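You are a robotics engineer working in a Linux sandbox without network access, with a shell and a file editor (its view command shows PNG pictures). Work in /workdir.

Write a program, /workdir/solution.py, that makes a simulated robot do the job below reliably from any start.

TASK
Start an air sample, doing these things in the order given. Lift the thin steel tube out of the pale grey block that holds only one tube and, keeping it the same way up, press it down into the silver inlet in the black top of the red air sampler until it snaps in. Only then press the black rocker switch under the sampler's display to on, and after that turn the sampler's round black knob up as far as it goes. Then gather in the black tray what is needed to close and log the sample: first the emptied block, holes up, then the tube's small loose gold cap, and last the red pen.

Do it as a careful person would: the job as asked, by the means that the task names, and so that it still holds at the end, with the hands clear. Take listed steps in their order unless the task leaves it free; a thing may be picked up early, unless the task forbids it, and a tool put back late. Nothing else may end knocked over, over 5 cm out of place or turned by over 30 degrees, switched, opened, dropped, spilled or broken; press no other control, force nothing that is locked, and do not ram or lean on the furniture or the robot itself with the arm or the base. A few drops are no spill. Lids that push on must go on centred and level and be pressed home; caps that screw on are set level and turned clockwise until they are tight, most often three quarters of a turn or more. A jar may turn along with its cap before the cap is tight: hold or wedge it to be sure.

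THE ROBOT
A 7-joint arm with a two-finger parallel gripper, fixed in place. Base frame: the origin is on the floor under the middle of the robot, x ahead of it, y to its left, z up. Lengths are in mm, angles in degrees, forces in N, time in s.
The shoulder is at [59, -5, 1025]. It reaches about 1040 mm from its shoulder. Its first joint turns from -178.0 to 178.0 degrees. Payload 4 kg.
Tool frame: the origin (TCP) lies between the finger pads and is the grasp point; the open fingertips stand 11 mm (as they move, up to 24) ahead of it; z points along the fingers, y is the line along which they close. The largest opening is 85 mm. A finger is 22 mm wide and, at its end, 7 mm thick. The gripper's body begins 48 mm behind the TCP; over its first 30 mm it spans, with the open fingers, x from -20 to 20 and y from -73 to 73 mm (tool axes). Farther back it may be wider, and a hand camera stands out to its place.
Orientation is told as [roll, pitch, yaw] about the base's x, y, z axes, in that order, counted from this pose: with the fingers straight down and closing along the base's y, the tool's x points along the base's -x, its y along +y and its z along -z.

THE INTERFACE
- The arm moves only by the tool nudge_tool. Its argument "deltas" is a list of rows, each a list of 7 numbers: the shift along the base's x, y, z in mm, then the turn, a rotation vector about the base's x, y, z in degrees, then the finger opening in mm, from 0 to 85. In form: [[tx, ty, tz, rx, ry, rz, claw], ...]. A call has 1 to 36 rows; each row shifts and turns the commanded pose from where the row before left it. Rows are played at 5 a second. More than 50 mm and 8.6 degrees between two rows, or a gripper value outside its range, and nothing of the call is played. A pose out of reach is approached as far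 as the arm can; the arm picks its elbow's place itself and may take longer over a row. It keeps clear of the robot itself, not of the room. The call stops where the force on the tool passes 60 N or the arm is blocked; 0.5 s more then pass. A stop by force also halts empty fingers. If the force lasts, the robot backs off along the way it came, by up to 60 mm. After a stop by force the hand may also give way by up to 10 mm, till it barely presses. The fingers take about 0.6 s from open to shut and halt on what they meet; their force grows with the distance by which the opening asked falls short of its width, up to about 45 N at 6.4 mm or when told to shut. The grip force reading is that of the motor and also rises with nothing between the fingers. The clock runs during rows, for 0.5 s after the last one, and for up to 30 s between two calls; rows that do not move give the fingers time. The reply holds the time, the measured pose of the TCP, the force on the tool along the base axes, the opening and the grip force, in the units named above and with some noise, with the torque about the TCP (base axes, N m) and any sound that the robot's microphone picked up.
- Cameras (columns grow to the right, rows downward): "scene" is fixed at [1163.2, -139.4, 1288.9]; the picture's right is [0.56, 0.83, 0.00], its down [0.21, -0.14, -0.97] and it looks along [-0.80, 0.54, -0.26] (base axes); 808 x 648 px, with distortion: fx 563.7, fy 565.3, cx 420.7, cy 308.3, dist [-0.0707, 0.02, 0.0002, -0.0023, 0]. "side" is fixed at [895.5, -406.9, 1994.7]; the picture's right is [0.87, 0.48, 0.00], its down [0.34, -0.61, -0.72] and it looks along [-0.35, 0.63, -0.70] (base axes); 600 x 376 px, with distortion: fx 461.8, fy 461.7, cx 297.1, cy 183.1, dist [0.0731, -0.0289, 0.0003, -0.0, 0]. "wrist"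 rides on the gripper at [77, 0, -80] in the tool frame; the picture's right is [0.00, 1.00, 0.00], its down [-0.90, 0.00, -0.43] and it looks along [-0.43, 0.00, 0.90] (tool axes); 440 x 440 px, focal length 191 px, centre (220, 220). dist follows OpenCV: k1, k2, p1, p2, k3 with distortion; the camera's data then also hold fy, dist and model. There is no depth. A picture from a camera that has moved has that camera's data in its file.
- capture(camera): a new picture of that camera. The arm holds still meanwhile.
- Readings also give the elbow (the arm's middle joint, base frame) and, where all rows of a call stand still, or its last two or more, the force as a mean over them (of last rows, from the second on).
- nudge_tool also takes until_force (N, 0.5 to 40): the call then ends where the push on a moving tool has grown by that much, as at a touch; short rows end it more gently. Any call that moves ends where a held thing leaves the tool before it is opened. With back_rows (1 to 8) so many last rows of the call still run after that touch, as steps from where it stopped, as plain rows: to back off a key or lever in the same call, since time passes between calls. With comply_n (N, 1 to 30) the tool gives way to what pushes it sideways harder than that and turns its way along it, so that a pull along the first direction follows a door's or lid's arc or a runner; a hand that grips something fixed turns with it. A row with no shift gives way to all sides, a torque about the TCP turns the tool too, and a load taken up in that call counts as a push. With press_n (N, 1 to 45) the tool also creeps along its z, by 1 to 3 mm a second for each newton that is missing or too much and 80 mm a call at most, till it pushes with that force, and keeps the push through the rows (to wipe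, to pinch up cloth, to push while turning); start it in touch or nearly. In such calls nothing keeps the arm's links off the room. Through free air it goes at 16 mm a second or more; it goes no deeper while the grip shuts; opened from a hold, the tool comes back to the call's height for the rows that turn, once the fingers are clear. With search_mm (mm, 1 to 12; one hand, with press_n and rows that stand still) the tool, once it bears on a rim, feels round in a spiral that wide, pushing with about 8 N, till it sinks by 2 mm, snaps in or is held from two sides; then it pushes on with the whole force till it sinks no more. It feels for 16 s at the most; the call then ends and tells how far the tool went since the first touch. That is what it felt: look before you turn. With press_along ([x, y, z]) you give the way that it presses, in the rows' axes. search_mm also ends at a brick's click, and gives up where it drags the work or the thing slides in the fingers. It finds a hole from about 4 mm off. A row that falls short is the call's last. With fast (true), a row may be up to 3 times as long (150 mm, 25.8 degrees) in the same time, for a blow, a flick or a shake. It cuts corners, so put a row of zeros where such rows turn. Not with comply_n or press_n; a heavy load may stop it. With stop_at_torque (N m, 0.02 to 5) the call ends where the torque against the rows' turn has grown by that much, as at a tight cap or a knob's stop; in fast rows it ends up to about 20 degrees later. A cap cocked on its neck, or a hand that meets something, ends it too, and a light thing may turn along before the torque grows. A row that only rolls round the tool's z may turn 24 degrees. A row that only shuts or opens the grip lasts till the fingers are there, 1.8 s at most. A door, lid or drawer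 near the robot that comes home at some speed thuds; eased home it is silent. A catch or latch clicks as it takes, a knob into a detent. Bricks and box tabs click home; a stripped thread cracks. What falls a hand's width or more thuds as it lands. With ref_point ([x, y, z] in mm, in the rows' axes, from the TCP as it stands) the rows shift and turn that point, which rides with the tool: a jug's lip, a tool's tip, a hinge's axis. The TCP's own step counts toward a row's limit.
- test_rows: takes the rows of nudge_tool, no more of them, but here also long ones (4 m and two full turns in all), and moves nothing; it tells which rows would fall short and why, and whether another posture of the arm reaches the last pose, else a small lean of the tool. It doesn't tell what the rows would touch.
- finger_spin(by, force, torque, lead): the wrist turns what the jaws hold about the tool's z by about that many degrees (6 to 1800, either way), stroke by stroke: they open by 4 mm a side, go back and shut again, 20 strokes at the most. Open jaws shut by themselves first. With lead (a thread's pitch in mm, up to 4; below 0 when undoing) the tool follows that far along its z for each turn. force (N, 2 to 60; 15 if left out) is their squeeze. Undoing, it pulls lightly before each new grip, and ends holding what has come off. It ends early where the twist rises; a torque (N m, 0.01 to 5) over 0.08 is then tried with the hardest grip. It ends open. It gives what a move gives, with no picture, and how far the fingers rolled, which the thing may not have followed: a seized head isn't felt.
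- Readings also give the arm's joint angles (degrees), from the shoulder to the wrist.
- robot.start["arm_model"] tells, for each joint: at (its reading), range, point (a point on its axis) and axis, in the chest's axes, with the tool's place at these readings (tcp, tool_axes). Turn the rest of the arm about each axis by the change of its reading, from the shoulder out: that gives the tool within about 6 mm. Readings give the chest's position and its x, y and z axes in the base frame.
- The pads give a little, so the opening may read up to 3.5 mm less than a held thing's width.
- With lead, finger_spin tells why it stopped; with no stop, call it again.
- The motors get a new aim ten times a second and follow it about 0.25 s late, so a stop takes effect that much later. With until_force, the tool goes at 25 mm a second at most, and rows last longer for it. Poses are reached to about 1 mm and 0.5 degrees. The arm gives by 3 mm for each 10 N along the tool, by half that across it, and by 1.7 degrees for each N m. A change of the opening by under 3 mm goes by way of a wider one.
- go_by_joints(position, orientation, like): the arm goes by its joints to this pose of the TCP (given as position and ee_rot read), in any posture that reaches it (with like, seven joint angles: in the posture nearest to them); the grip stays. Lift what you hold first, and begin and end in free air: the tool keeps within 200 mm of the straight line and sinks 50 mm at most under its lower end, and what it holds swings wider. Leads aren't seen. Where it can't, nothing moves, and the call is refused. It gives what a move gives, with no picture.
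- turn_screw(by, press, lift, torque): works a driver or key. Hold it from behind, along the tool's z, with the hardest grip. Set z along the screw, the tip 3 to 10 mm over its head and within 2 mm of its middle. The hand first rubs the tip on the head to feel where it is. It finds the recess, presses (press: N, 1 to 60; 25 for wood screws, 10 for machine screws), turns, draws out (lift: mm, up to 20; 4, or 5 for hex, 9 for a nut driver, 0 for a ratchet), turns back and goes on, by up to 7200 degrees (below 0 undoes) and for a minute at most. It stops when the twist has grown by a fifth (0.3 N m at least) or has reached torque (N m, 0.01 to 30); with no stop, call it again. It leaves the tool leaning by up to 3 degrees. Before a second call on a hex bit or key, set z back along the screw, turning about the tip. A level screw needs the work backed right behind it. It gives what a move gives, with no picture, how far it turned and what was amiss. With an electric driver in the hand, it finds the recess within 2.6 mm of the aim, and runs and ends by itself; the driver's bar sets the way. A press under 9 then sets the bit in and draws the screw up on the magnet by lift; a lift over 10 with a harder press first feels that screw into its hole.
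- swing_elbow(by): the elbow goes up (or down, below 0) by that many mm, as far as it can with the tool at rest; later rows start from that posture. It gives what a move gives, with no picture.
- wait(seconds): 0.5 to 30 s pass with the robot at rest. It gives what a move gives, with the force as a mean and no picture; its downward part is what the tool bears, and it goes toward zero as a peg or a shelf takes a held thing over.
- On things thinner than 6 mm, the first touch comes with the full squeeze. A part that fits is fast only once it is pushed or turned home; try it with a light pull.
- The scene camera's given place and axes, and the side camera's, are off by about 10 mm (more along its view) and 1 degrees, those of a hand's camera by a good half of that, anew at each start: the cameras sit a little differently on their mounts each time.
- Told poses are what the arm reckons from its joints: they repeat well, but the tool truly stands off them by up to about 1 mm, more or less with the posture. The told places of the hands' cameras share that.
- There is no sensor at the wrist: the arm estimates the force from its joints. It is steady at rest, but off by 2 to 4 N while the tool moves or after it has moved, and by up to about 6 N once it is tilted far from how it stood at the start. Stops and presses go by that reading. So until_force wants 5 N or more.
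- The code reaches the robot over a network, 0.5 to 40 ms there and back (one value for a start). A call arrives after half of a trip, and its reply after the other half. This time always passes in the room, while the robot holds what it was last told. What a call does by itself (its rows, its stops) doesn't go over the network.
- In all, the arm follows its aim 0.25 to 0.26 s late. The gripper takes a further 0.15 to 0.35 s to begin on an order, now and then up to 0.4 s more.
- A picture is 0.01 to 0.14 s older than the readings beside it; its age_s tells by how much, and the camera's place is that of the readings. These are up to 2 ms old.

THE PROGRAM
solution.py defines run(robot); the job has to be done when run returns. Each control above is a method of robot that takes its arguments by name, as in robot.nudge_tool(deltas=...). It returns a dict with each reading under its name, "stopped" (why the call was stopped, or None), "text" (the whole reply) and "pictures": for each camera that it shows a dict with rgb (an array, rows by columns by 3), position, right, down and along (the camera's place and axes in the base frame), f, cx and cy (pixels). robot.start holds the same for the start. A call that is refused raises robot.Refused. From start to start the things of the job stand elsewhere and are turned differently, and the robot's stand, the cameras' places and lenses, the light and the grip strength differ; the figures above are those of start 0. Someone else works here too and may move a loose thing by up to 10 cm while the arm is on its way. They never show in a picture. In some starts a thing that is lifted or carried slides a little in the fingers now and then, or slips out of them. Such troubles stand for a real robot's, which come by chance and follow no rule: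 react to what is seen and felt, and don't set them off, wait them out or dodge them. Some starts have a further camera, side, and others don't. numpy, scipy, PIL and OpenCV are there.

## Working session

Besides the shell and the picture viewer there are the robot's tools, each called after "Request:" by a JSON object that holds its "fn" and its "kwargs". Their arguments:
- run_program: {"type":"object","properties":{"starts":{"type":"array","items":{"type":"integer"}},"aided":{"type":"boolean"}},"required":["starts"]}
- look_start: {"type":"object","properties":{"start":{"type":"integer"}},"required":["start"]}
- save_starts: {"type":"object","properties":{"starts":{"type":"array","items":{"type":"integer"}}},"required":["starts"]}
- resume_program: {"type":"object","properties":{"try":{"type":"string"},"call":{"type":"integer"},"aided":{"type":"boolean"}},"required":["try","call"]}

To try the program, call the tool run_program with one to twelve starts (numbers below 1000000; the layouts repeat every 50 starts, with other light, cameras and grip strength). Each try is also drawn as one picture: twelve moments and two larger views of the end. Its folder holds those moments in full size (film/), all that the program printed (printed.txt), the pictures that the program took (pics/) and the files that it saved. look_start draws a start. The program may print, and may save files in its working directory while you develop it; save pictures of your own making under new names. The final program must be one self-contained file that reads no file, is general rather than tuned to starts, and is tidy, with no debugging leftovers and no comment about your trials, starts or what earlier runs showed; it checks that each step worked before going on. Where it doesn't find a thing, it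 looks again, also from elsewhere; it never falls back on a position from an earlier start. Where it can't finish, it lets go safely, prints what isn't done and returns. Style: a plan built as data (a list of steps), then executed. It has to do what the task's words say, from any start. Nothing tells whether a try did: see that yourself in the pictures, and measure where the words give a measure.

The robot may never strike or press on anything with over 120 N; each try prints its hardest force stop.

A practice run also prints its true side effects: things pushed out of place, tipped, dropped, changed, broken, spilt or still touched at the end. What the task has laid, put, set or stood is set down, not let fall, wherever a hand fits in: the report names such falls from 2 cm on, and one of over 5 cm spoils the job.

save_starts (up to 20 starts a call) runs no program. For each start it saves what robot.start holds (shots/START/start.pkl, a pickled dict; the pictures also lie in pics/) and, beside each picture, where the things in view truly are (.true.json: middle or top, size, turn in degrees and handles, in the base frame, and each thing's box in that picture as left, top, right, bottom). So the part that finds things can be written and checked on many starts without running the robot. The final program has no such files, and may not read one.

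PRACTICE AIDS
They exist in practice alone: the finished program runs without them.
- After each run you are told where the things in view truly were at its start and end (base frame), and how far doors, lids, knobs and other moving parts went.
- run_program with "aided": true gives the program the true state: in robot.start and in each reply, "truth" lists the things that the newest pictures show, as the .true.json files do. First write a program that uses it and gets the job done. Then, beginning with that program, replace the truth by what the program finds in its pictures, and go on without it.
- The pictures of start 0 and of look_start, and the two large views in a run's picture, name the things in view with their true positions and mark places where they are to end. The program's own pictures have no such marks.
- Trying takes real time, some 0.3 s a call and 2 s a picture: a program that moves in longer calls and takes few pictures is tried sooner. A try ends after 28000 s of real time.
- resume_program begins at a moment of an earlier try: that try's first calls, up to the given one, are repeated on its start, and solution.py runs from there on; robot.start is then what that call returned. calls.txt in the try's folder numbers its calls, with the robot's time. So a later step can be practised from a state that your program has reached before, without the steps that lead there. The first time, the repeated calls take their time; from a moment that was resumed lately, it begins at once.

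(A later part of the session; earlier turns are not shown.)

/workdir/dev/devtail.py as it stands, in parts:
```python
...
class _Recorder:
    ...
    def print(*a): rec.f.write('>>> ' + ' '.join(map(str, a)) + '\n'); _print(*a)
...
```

Request:
{"fn": "run_program", "kwargs": {"starts": [300,304,308,312,316,320,324,328,332,336,341,348]}}

```text
start 300: the program ran to its end; ended at 270 s after 153 calls; force stops 0; side effects: none; picture: runs/055_start300/film.png
truly, at the start (base frame, mm): air sampler middle [541.0, 667.0, 1025.0], turned -21.0 degrees; sampler switch middle [461.0, 600.0, 1026.0], turned to -11.0 degrees (shut -11.0, open 11.0); flow knob middle [544.0, 565.0, 1026.0], turned to -0.0 degrees (shut 0.0, open 180.0); tube block middle [307.0, 624.0, 867.0], turned -103.0 degrees; black tray top [587.0, 211.0, 854.0], turned -56.0 degrees; tube cap middle [297.0, 481.0, 858.0], turned -45.0 degrees; pen middle [364.0, 320.0, 857.0], turned 51.0 degrees; black tray middle [587.0, 211.0, 877.0], turned -56.0 degrees
truly, at the end (base frame, mm): air sampler middle [541.0, 667.0, 1025.0], turned -21.0 degrees; sampler switch middle [462.0, 599.0, 1027.0], turned to 11.0 degrees (shut -11.0, open 11.0); flow knob middle [545.0, 564.0, 1026.0], turned to 179.9 degrees (shut 0.0, open 180.0); tube block middle [561.0, 193.0, 871.0], turned -56.0 degrees; black tray top [587.0, 211.0, 854.0], turned -56.0 degrees; tube cap middle [534.0, 285.0, 862.0], turned -38.0 degrees; pen middle [620.0, 232.0, 861.0], turned 124.0 degrees
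truly, parts that move: sampler switch turns from -11 (shut) to 11 (open) degrees: -11 at the start, -11 to 11 on the way, 11 at the end; flow knob turns from 0 (shut) to 180 (open) degrees: -0 at the start, -0 to 180 on the way, 179.9 at the end; record drawer slides from 0 (shut) to 360 (open) mm: 0 at the start, 0 to 0 on the way, 0 at the end; safety drawer slides from 0 (shut) to 360 (open) mm: 0 at the start, 0 to 0 on the way, 0 at the end; lab balance tare button slides from 0 (shut) to 2 (open) mm: -0 at the start, -0 to -0 on the way, -0 at the end; lab balance side door slides from 0 (shut) to 108 (open) mm: 0 at the start, 0 to 0 on the way, 0 at the end
The job is done.

start 304: the program ran to its end; ended at 767 s after 378 calls; force stops 0; side effects: none; picture: runs/055_start304/film.png
truly, at the start (base frame, mm): air sampler middle [457.0, 482.0, 1025.0], turned 157.0 degrees; sampler switch middle [539.0, 545.0, 1026.0], turned to -11.0 degrees (shut -11.0, open 11.0); flow knob middle [458.0, 584.0, 1026.0], turned to -0.0 degrees (shut 0.0, open 180.0); tube block middle [218.0, 598.0, 867.0], turned -60.0 degrees; black tray top [569.0, 127.0, 854.0], turned -140.0 degrees; tube cap middle [262.0, 445.0, 858.0], turned -45.0 degrees; pen middle [284.0, 351.0, 857.0], turned 65.0 degrees; black tray middle [569.0, 127.0, 877.0], turned -140.0 degrees
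truly, at the end (base frame, mm): air sampler middle [453.0, 492.0, 1025.0], turned 157.0 degrees; sampler switch middle [535.0, 556.0, 1027.0], turned to 11.0 degrees (shut -11.0, open 11.0); flow knob middle [453.0, 594.0, 1026.0], turned to 179.9 degrees (shut 0.0, open 180.0); tube block middle [522.0, 90.0, 871.0], turned -51.0 degrees; black tray top [568.0, 127.0, 854.0], turned -140.0 degrees; tube cap middle [637.0, 182.0, 862.0], turned -68.0 degrees; pen middle [578.0, 136.0, 861.0], turned -50.0 degrees
truly, parts that move: sampler switch turns from -11 (shut) to 11 (open) degrees: -11 at the start, -11 to 11 on the way, 11 at the end; flow knob turns from 0 (shut) to 180 (open) degrees: -0 at the start, -0 to 180 on the way, 179.9 at the end; lab balance tare button slides from 0 (shut) to 2 (open) mm: -0 at the start, -0 to -0 on the way, -0 at the end; lab balance side door slides from 0 (shut) to 108 (open) mm: 0 at the start, 0 to 0 on the way, 0 at the end
press the tube into the inlet: the tube slipped out
The job is done.

start 308: the program ran to its end; ended at 348 s after 185 calls; force stops 0; side effects: none; picture: runs/055_start308/film.png
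truly, at the start (base frame, mm): air sampler middle [383.0, 676.0, 1025.0], turned 27.0 degrees; sampler switch middle [380.0, 571.0, 1026.0], turned to -11.0 degrees (shut -11.0, open 11.0); flow knob middle [462.0, 610.0, 1026.0], turned to -0.0 degrees (shut 0.0, open 180.0); tube block middle [59.0, 800.0, 867.0], turned 97.0 degrees; black tray top [490.0, 269.0, 854.0], turned 158.0 degrees; tube cap middle [226.0, 552.0, 858.0], turned -45.0 degrees; pen middle [228.0, 482.0, 857.0], turned -45.0 degrees; black tray middle [490.0, 269.0, 877.0], turned 158.0 degrees
truly, at the end (base frame, mm): air sampler middle [384.0, 675.0, 1025.0], turned 27.0 degrees; sampler switch middle [380.0, 571.0, 1027.0], turned to 11.0 degrees (shut -11.0, open 11.0); flow knob middle [462.0, 609.0, 1026.0], turned to 180.0 degrees (shut 0.0, open 180.0); tube block middle [478.0, 240.0, 871.0], turned -22.0 degrees; black tray top [490.0, 269.0, 854.0], turned 158.0 degrees; tube cap middle [407.0, 304.0, 862.0], turned -6.0 degrees; pen middle [503.0, 301.0, 860.0], turned -22.0 degrees
truly, parts that move: sampler switch turns from -11 (shut) to 11 (open) degrees: -11 at the start, -11 to 11 on the way, 11 at the end; flow knob turns from 0 (shut) to 180 (open) degrees: -0 at the start, -0 to 180 on the way, 180 at the end; lab balance tare button slides from 0 (shut) to 2 (open) mm: -0 at the start, -0 to -0 on the way, -0 at the end
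put the cap in the tray: the way is no longer open
The job is done.

start 312: the program ran to its end; ended at 289 s after 159 calls; force stops 0; side effects: none; picture: runs/055_start312/film.png
truly, at the start (base frame, mm): air sampler middle [478.0, 572.0, 1025.0], turned 19.0 degrees; sampler switch middle [460.0, 470.0, 1026.0], turned to -11.0 degrees (shut -11.0, open 11.0); flow knob middle [546.0, 496.0, 1026.0], turned to -0.0 degrees (shut 0.0, open 180.0); tube block middle [99.0, 607.0, 867.0], turned -104.0 degrees; black tray top [571.0, 141.0, 854.0], turned -58.0 degrees; tube cap middle [262.0, 445.0, 858.0], turned -45.0 degrees; pen middle [339.0, 334.0, 857.0], turned -172.0 degrees; black tray middle [571.0, 141.0, 877.0], turned -58.0 degrees
truly, at the end (base frame, mm): air sampler middle [478.0, 572.0, 1025.0], turned 19.0 degrees; sampler switch middle [461.0, 470.0, 1027.0], turned to 11.0 degrees (shut -11.0, open 11.0); flow knob middle [547.0, 496.0, 1026.0], turned to 180.0 degrees (shut 0.0, open 180.0); tube block middle [543.0, 122.0, 871.0], turned -57.0 degrees; black tray top [571.0, 141.0, 854.0], turned -58.0 degrees; tube cap middle [523.0, 216.0, 862.0], turned -15.0 degrees; pen middle [605.0, 158.0, 861.0], turned 122.0 degrees
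truly, parts that move: sampler switch turns from -11 (shut) to 11 (open) degrees: -11 at the start, -11 to 11 on the way, 11 at the end; flow knob turns from 0 (shut) to 180 (open) degrees: -0 at the start, -0 to 180 on the way, 180 at the end; record drawer slides from 0 (shut) to 360 (open) mm: 0 at the start, 0 to 0 on the way, 0 at the end; sample drawer slides from 0 (shut) to 360 (open) mm: 0 at the start, 0 to 0 on the way, 0 at the end; lab balance tare button slides from 0 (shut) to 2 (open) mm: -0 at the start, -0 to -0 on the way, -0 at the end; safety drawer slides from 0 (shut) to 360 (open) mm: 0 at the start, 0 to 0 on the way, 0 at the end; lab balance side door slides from 0 (shut) to 108 (open) mm: 0 at the start, 0 to 0 on the way, 0 at the end
The job is done.

start 316: the program ran to its end; ended at 392 s after 214 calls; force stops 0; side effects: none; picture: runs/055_start316/film.png
truly, at the start (base frame, mm): air sampler middle [411.0, 675.0, 1025.0], turned -33.0 degrees; sampler switch middle [320.0, 625.0, 1026.0], turned to -11.0 degrees (shut -11.0, open 11.0); flow knob middle [394.0, 574.0, 1026.0], turned to -0.0 degrees (shut 0.0, open 180.0); tube block middle [209.0, 641.0, 867.0], turned -37.0 degrees; black tray top [651.0, 151.0, 854.0], turned 53.0 degrees; tube cap middle [226.0, 481.0, 858.0], turned -45.0 degrees; pen middle [260.0, 338.0, 857.0], turned 71.0 degrees; black tray middle [651.0, 151.0, 877.0], turned 53.0 degrees
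truly, at the end (base frame, mm): air sampler middle [411.0, 675.0, 1025.0], turned -33.0 degrees; sampler switch middle [320.0, 625.0, 1027.0], turned to 11.0 degrees (shut -11.0, open 11.0); flow knob middle [394.0, 574.0, 1026.0], turned to 180.0 degrees (shut 0.0, open 180.0); tube block middle [689.0, 200.0, 871.0], turned -37.0 degrees; black tray top [651.0, 151.0, 854.0], turned 53.0 degrees; tube cap middle [596.0, 80.0, 862.0], turned 174.0 degrees; pen middle [641.0, 138.0, 861.0], turned -37.0 degrees
truly, parts that move: sampler switch turns from -11 (shut) to 11 (open) degrees: -11 at the start, -11 to 11 on the way, 11 at the end; flow knob turns from 0 (shut) to 180 (open) degrees: -0 at the start, -0 to 180 on the way, 180 at the end; sample drawer slides from 0 (shut) to 360 (open) mm: 0 at the start, 0 to 0 on the way, 0 at the end; record drawer slides from 0 (shut) to 360 (open) mm: 0 at the start, 0 to 0 on the way, 0 at the end; lab balance tare button slides from 0 (shut) to 2 (open) mm: -0 at the start, -0 to -0 on the way, -0 at the end; safety drawer slides from 0 (shut) to 360 (open) mm: 0 at the start, 0 to 0 on the way, 0 at the end; lab balance side door slides from 0 (shut) to 108 (open) mm: 0 at the start, 0 to 0 on the way, 0 at the end; cloth drawer slides from 0 (shut) to 360 (open) mm: 0 at the start, 0 to 0 on the way, 0 at the end
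put the block in the tray: the hand met something
put the cap in the tray: stopped in row 17: the held thing left the tool; the commanded pose is now the measured one
The job is done.

start 320: the program ran to its end; ended at 336 s after 184 calls; force stops 0; side effects: none; picture: runs/055_start320/film.png
truly, at the start (base frame, mm): air sampler middle [360.0, 638.0, 1025.0], turned 39.0 degrees; sampler switch middle [379.0, 535.0, 1026.0], turned to -11.0 degrees (shut -11.0, open 11.0); flow knob middle [451.0, 590.0, 1026.0], turned to -0.0 degrees (shut 0.0, open 180.0); tube block middle [40.0, 643.0, 867.0], turned 39.0 degrees; black tray top [421.0, 187.0, 854.0], turned -132.0 degrees; tube cap middle [156.0, 481.0, 858.0], turned -45.0 degrees; pen middle [242.0, 402.0, 857.0], turned 30.0 degrees; black tray middle [421.0, 187.0, 877.0], turned -132.0 degrees; beaker of silica gel middle [827.0, 134.0, 899.0], turned -45.0 degrees; lab balance tare button middle [772.0, 305.0, 913.0], slid to -0.0 (shut 0.0, open 2.0); petri dish middle [516.0, 389.0, 859.0], turned -45.0 degrees
truly, at the end (base frame, mm): air sampler middle [361.0, 638.0, 1025.0], turned 40.0 degrees; sampler switch middle [381.0, 536.0, 1027.0], turned to 11.0 degrees (shut -11.0, open 11.0); flow knob middle [452.0, 591.0, 1026.0], turned to 180.0 degrees (shut 0.0, open 180.0); tube block middle [460.0, 229.0, 871.0], turned -42.0 degrees; black tray top [421.0, 187.0, 854.0], turned -132.0 degrees; tube cap middle [359.0, 121.0, 862.0], turned -110.0 degrees; pen middle [407.0, 172.0, 860.0], turned -44.0 degrees
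truly, parts that move: sampler switch turns from -11 (shut) to 11 (open) degrees: -11 at the start, -11 to 11 on the way, 11 at the end; flow knob turns from 0 (shut) to 180 (open) degrees: -0 at the start, -0 to 180 on the way, 180 at the end; lab balance tare button slides from 0 (shut) to 2 (open) mm: -0 at the start, -0 to -0 on the way, -0 at the end; lab balance side door slides from 0 (shut) to 108 (open) mm: 0 at the start, 0 to 0 on the way, 0 at the end
put the pen in the tray: stopped in row 9: the held thing left the tool; the commanded pose is now the measured one
The job is done.

start 324: the program ran to its end; ended at 313 s after 173 calls; force stops 0; side effects: none; picture: runs/055_start324/film.png
truly, at the start (base frame, mm): air sampler middle [380.0, 742.0, 1025.0], turned 47.0 degrees; sampler switch middle [414.0, 643.0, 1026.0], turned to -11.0 degrees (shut -11.0, open 11.0); flow knob middle [477.0, 707.0, 1026.0], turned to -0.0 degrees (shut 0.0, open 180.0); tube block middle [211.0, 688.0, 867.0], turned 151.0 degrees; black tray top [635.0, 181.0, 854.0], turned 37.0 degrees; tube cap middle [226.0, 552.0, 858.0], turned -45.0 degrees; pen middle [294.0, 423.0, 857.0], turned -162.0 degrees; black tray middle [635.0, 181.0, 877.0], turned 37.0 degrees
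truly, at the end (base frame, mm): air sampler middle [381.0, 741.0, 1025.0], turned 47.0 degrees; sampler switch middle [413.0, 642.0, 1027.0], turned to 11.0 degrees (shut -11.0, open 11.0); flow knob middle [477.0, 706.0, 1026.0], turned to 180.0 degrees (shut 0.0, open 180.0); tube block middle [593.0, 149.0, 871.0], turned 126.0 degrees; black tray top [635.0, 181.0, 854.0], turned 37.0 degrees; tube cap middle [674.0, 216.0, 862.0], turned -29.0 degrees; pen middle [649.0, 192.0, 861.0], turned 127.0 degrees
truly, parts that move: sampler switch turns from -11 (shut) to 11 (open) degrees: -11 at the start, -11 to 11 on the way, 11 at the end; flow knob turns from 0 (shut) to 180 (open) degrees: -0 at the start, -0 to 180 on the way, 180 at the end; lab balance tare button slides from 0 (shut) to 2 (open) mm: -0 at the start, -0 to -0 on the way, -0 at the end; lab balance side door slides from 0 (shut) to 108 (open) mm: 0 at the start, 0 to 0 on the way, 0 at the end
The job is done.

start 328: the program ran to its end; ended at 303 s after 171 calls; force stops 0; side effects: none; picture: runs/055_start328/film.png
truly, at the start (base frame, mm): air sampler middle [655.0, 181.0, 1025.0], turned 18.0 degrees; sampler switch middle [636.0, 78.0, 1026.0], turned to -11.0 degrees (shut -11.0, open 11.0); flow knob middle [722.0, 103.0, 1026.0], turned to -0.0 degrees (shut 0.0, open 180.0); tube block middle [520.0, 494.0, 867.0], turned 104.0 degrees; black tray top [498.0, -255.0, 854.0], turned 84.0 degrees; tube cap middle [500.0, 180.0, 858.0], turned -90.0 degrees; pen middle [447.0, 74.0, 857.0], turned -146.0 degrees; black tray middle [498.0, -255.0, 877.0], turned 84.0 degrees; petri dish middle [690.0, -140.0, 859.0], turned -90.0 degrees
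truly, at the end (base frame, mm): air sampler middle [656.0, 180.0, 1025.0], turned 18.0 degrees; sampler switch middle [637.0, 77.0, 1027.0], turned to 11.0 degrees (shut -11.0, open 11.0); flow knob middle [724.0, 103.0, 1026.0], turned to 180.0 degrees (shut 0.0, open 180.0); tube block middle [466.0, -251.0, 871.0], turned 84.0 degrees; black tray top [498.0, -255.0, 854.0], turned 84.0 degrees; tube cap middle [506.0, -164.0, 862.0], turned -93.0 degrees; pen middle [535.0, -257.0, 861.0], turned -96.0 degrees; sorbent tube middle [661.0, 165.0, 1246.0], turned 75.0 degrees
truly, parts that move: sampler switch turns from -11 (shut) to 11 (open) degrees: -11 at the start, -11 to 11 on the way, 11 at the end; flow knob turns from 0 (shut) to 180 (open) degrees: -0 at the start, -0 to 180 on the way, 180 at the end; lab balance tare button slides from 0 (shut) to 2 (open) mm: -0 at the start, -0 to -0 on the way, -0 at the end; lab balance side door slides from 0 (shut) to 108 (open) mm: 0 at the start, 0 to 0 on the way, 0 at the end
put the cap in the tray: the way is no longer open
The job is done.

start 332: the program ran to its end; ended at 263 s after 144 calls; force stops 0; side effects: none; picture: runs/055_start332/film.png
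truly, at the start (base frame, mm): air sampler middle [709.0, 180.0, 1025.0], turned -166.0 degrees; sampler switch middle [736.0, 281.0, 1026.0], turned to -11.0 degrees (shut -11.0, open 11.0); flow knob middle [647.0, 262.0, 1026.0], turned to -0.0 degrees (shut 0.0, open 180.0); tube block middle [437.0, 446.0, 867.0], turned -24.0 degrees; black tray top [426.0, -132.0, 854.0], turned -11.0 degrees; tube cap middle [450.0, 180.0, 858.0], turned -90.0 degrees; pen middle [587.0, 30.0, 857.0], turned -9.0 degrees; black tray middle [426.0, -132.0, 877.0], turned -11.0 degrees; petri dish middle [640.0, -140.0, 859.0], turned -90.0 degrees
truly, at the end (base frame, mm): air sampler middle [709.0, 180.0, 1025.0], turned -166.0 degrees; sampler switch middle [736.0, 281.0, 1027.0], turned to 11.0 degrees (shut -11.0, open 11.0); flow knob middle [647.0, 262.0, 1026.0], turned to 180.0 degrees (shut 0.0, open 180.0); tube block middle [370.0, -119.0, 871.0], turned -101.0 degrees; black tray top [426.0, -132.0, 854.0], turned -11.0 degrees; tube cap middle [514.0, -150.0, 862.0], turned -101.0 degrees; pen middle [438.0, -137.0, 861.0], turned -102.0 degrees; sorbent tube middle [705.0, 195.0, 1246.0], turned -22.0 degrees; black tray middle [426.0, -132.0, 877.0], turned -11.0 degrees
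truly, parts that move: sampler switch turns from -11 (shut) to 11 (open) degrees: -11 at the start, -11 to 11 on the way, 11 at the end; flow knob turns from 0 (shut) to 180 (open) degrees: -0 at the start, -0 to 180 on the way, 180 at the end; sample drawer slides from 0 (shut) to 360 (open) mm: 0 at the start, 0 to 0 on the way, 0 at the end; record drawer slides from 0 (shut) to 360 (open) mm: 0 at the start, 0 to 0 on the way, 0 at the end; safety drawer slides from 0 (shut) to 360 (open) mm: 0 at the start, 0 to 0 on the way, 0 at the end; lab balance tare button slides from 0 (shut) to 2 (open) mm: -0 at the start, -0 to -0 on the way, -0 at the end
The job is done.

start 336: the program ran to its end; ended at 284 s after 152 calls; force stops 0; side effects: none; picture: runs/055_start336/film.png
truly, at the start (base frame, mm): air sampler middle [509.0, 682.0, 1025.0], turned 16.0 degrees; sampler switch middle [487.0, 581.0, 1026.0], turned to -11.0 degrees (shut -11.0, open 11.0); flow knob middle [574.0, 603.0, 1026.0], turned to -0.0 degrees (shut 0.0, open 180.0); tube block middle [250.0, 640.0, 867.0], turned -57.0 degrees; black tray top [665.0, 117.0, 854.0], turned -32.0 degrees; tube cap middle [262.0, 516.0, 858.0], turned -45.0 degrees; pen middle [386.0, 462.0, 857.0], turned -51.0 degrees; black tray middle [665.0, 117.0, 877.0], turned -32.0 degrees
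truly, at the end (base frame, mm): air sampler middle [509.0, 682.0, 1025.0], turned 16.0 degrees; sampler switch middle [486.0, 581.0, 1027.0], turned to 11.0 degrees (shut -11.0, open 11.0); flow knob middle [574.0, 603.0, 1026.0], turned to 180.0 degrees (shut 0.0, open 180.0); tube block middle [649.0, 92.0, 871.0], turned -32.0 degrees; black tray top [665.0, 117.0, 854.0], turned -32.0 degrees; pen middle [685.0, 150.0, 861.0], turned -32.0 degrees
truly, parts that move: sampler switch turns from -11 (shut) to 11 (open) degrees: -11 at the start, -11 to 11 on the way, 11 at the end; flow knob turns from 0 (shut) to 180 (open) degrees: -0 at the start, -0 to 180 on the way, 180 at the end; record drawer slides from 0 (shut) to 360 (open) mm: 0 at the start, 0 to 0 on the way, 0 at the end; lab balance tare button slides from 0 (shut) to 2 (open) mm: -0 at the start, -0 to -0 on the way, -0 at the end; safety drawer slides from 0 (shut) to 360 (open) mm: 0 at the start, 0 to 0 on the way, 0 at the end; cloth drawer slides from 0 (shut) to 360 (open) mm: 0 at the start, 0 to 0 on the way, 0 at the end; lab balance side door slides from 0 (shut) to 108 (open) mm: 0 at the start, 0 to 0 on the way, 0 at the end
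The job is done.

start 341: the program ran to its end; ended at 297 s after 164 calls; force stops 0; side effects: none; picture: runs/055_start341/film.png
truly, at the start (base frame, mm): air sampler middle [456.0, 657.0, 1025.0], turned 36.0 degrees; sampler switch middle [469.0, 554.0, 1026.0], turned to -11.0 degrees (shut -11.0, open 11.0); flow knob middle [544.0, 604.0, 1026.0], turned to -0.0 degrees (shut 0.0, open 180.0); tube block middle [203.0, 640.0, 867.0], turned 9.0 degrees; black tray top [474.0, 247.0, 854.0], turned -45.0 degrees; tube cap middle [226.0, 481.0, 858.0], turned -45.0 degrees; pen middle [218.0, 343.0, 857.0], turned 113.0 degrees; black tray middle [474.0, 247.0, 877.0], turned -45.0 degrees
truly, at the end (base frame, mm): air sampler middle [457.0, 657.0, 1025.0], turned 35.0 degrees; sampler switch middle [469.0, 554.0, 1027.0], turned to 11.0 degrees (shut -11.0, open 11.0); flow knob middle [544.0, 604.0, 1026.0], turned to 180.0 degrees (shut 0.0, open 180.0); tube block middle [451.0, 225.0, 871.0], turned -45.0 degrees; black tray top [474.0, 247.0, 854.0], turned -45.0 degrees; tube cap middle [408.0, 310.0, 862.0], turned -27.0 degrees; pen middle [504.0, 279.0, 860.0], turned 135.0 degrees
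truly, parts that move: sampler switch turns from -11 (shut) to 11 (open) degrees: -11 at the start, -11 to 11 on the way, 11 at the end; flow knob turns from 0 (shut) to 180 (open) degrees: -0 at the start, -0 to 180 on the way, 180 at the end; lab balance tare button slides from 0 (shut) to 2 (open) mm: -0 at the start, -0 to -0 on the way, -0 at the end
The job is done.

start 348: the program ran to its end; ended at 697 s after 348 calls; force stops 0; side effects: none; picture: runs/055_start348/film.png
truly, at the start (base frame, mm): air sampler middle [510.0, 651.0, 1025.0], turned 149.0 degrees; sampler switch middle [601.0, 703.0, 1026.0], turned to -11.0 degrees (shut -11.0, open 11.0); flow knob middle [525.0, 752.0, 1026.0], turned to -0.0 degrees (shut 0.0, open 180.0); tube block middle [272.0, 625.0, 867.0], turned -110.0 degrees; black tray top [530.0, 268.0, 854.0], turned -41.0 degrees; tube cap middle [297.0, 481.0, 858.0], turned -45.0 degrees; pen middle [327.0, 368.0, 857.0], turned -128.0 degrees; black tray middle [530.0, 268.0, 877.0], turned -41.0 degrees
truly, at the end (base frame, mm): air sampler middle [510.0, 654.0, 1025.0], turned 149.0 degrees; sampler switch middle [600.0, 707.0, 1027.0], turned to 11.0 degrees (shut -11.0, open 11.0); flow knob middle [524.0, 756.0, 1026.0], turned to 179.9 degrees (shut 0.0, open 180.0); tube block middle [509.0, 245.0, 871.0], turned -41.0 degrees; black tray top [530.0, 268.0, 854.0], turned -41.0 degrees; tube cap middle [461.0, 327.0, 862.0], turned -147.0 degrees; pen middle [558.0, 295.0, 861.0], turned 139.0 degrees
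truly, parts that move: sampler switch turns from -11 (shut) to 11 (open) degrees: -11 at the start, -11 to 11 on the way, 11 at the end; flow knob turns from 0 (shut) to 180 (open) degrees: -0 at the start, -0 to 180 on the way, 179.9 at the end; lab balance tare button slides from 0 (shut) to 2 (open) mm: -0 at the start, -0 to -0 on the way, -0 at the end
The job is done.
```

```bash
cd /workdir; ls runs/055_start336 runs/055_start336/film; ls runs/055_start336/pics | tail -6; python -c "
from PIL import Image; import glob
print(Image.open('runs/055_start336/film.png').size, [Image.open(f).size for f in sorted(glob.glob('runs/055_start336/film/*'))][-3:])"
```

```text
runs/055_start336:
calls.txt
film
film.png
pics
printed.txt
solution.py

runs/055_start336/film:
00_0s.png
01_19s.png
02_32s.png
03_61s.png
04_81s.png
05_101s.png
06_118s.png
07_146s.png
08_176s.png
09_213s.png
10_242s.png
11_284s.png
166_wrist.json
166_wrist.png
169_wrist.json
169_wrist.png
179_wrist.json
179_wrist.png
(1280, 1000) [(640, 400), (640, 400), (640, 400)]
```

View /workdir/runs/055_start336/film.png

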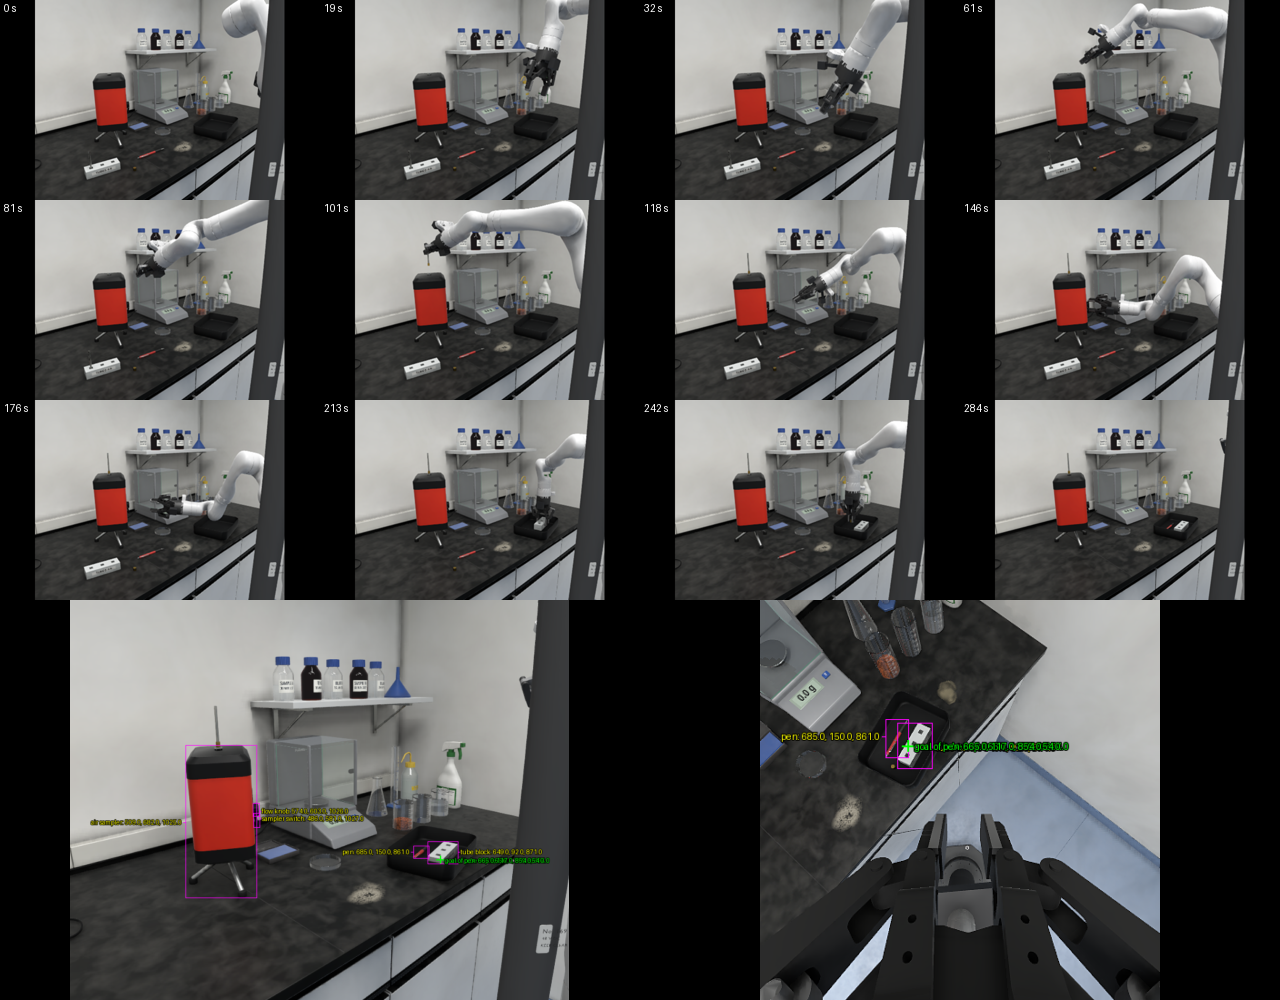

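```bash
cd /workdir; cat > dev/ends.py <<'E'
import sys,glob,os
from PIL import Image, ImageDraw
runs=sorted(glob.glob(f'/workdir/runs/{sys.argv[1]}_*'))
W,H=540,280
M=Image.new('RGB',(W*3,H*((len(runs)+2)//3)))
for i,r in enumerate(runs):
    a=Image.open(sorted(glob.glob(r+'/film/*'))[-1]).convert('RGB').crop((70,40,570,400)).resize((int(500*H/360),H))
    b=Image.open(sorted(glob.glob(r+'/pics/*_wrist.png'))[-1]).convert('RGB').crop((100,0,340,440)).resize((W-a.width,H))
    M.paste(a,(W*(i%3),H*(i//3))); M.paste(b,(W*(i%3)+a.width,H*(i//3)))
    ImageDraw.Draw(M).text((W*(i%3)+4,H*(i//3)+4),os.path.basename(r),fill=(255,0,255))
M.save('/workdir/dev/a.png')
E
python dev/ends.py 055
```

```text
(no output)
```

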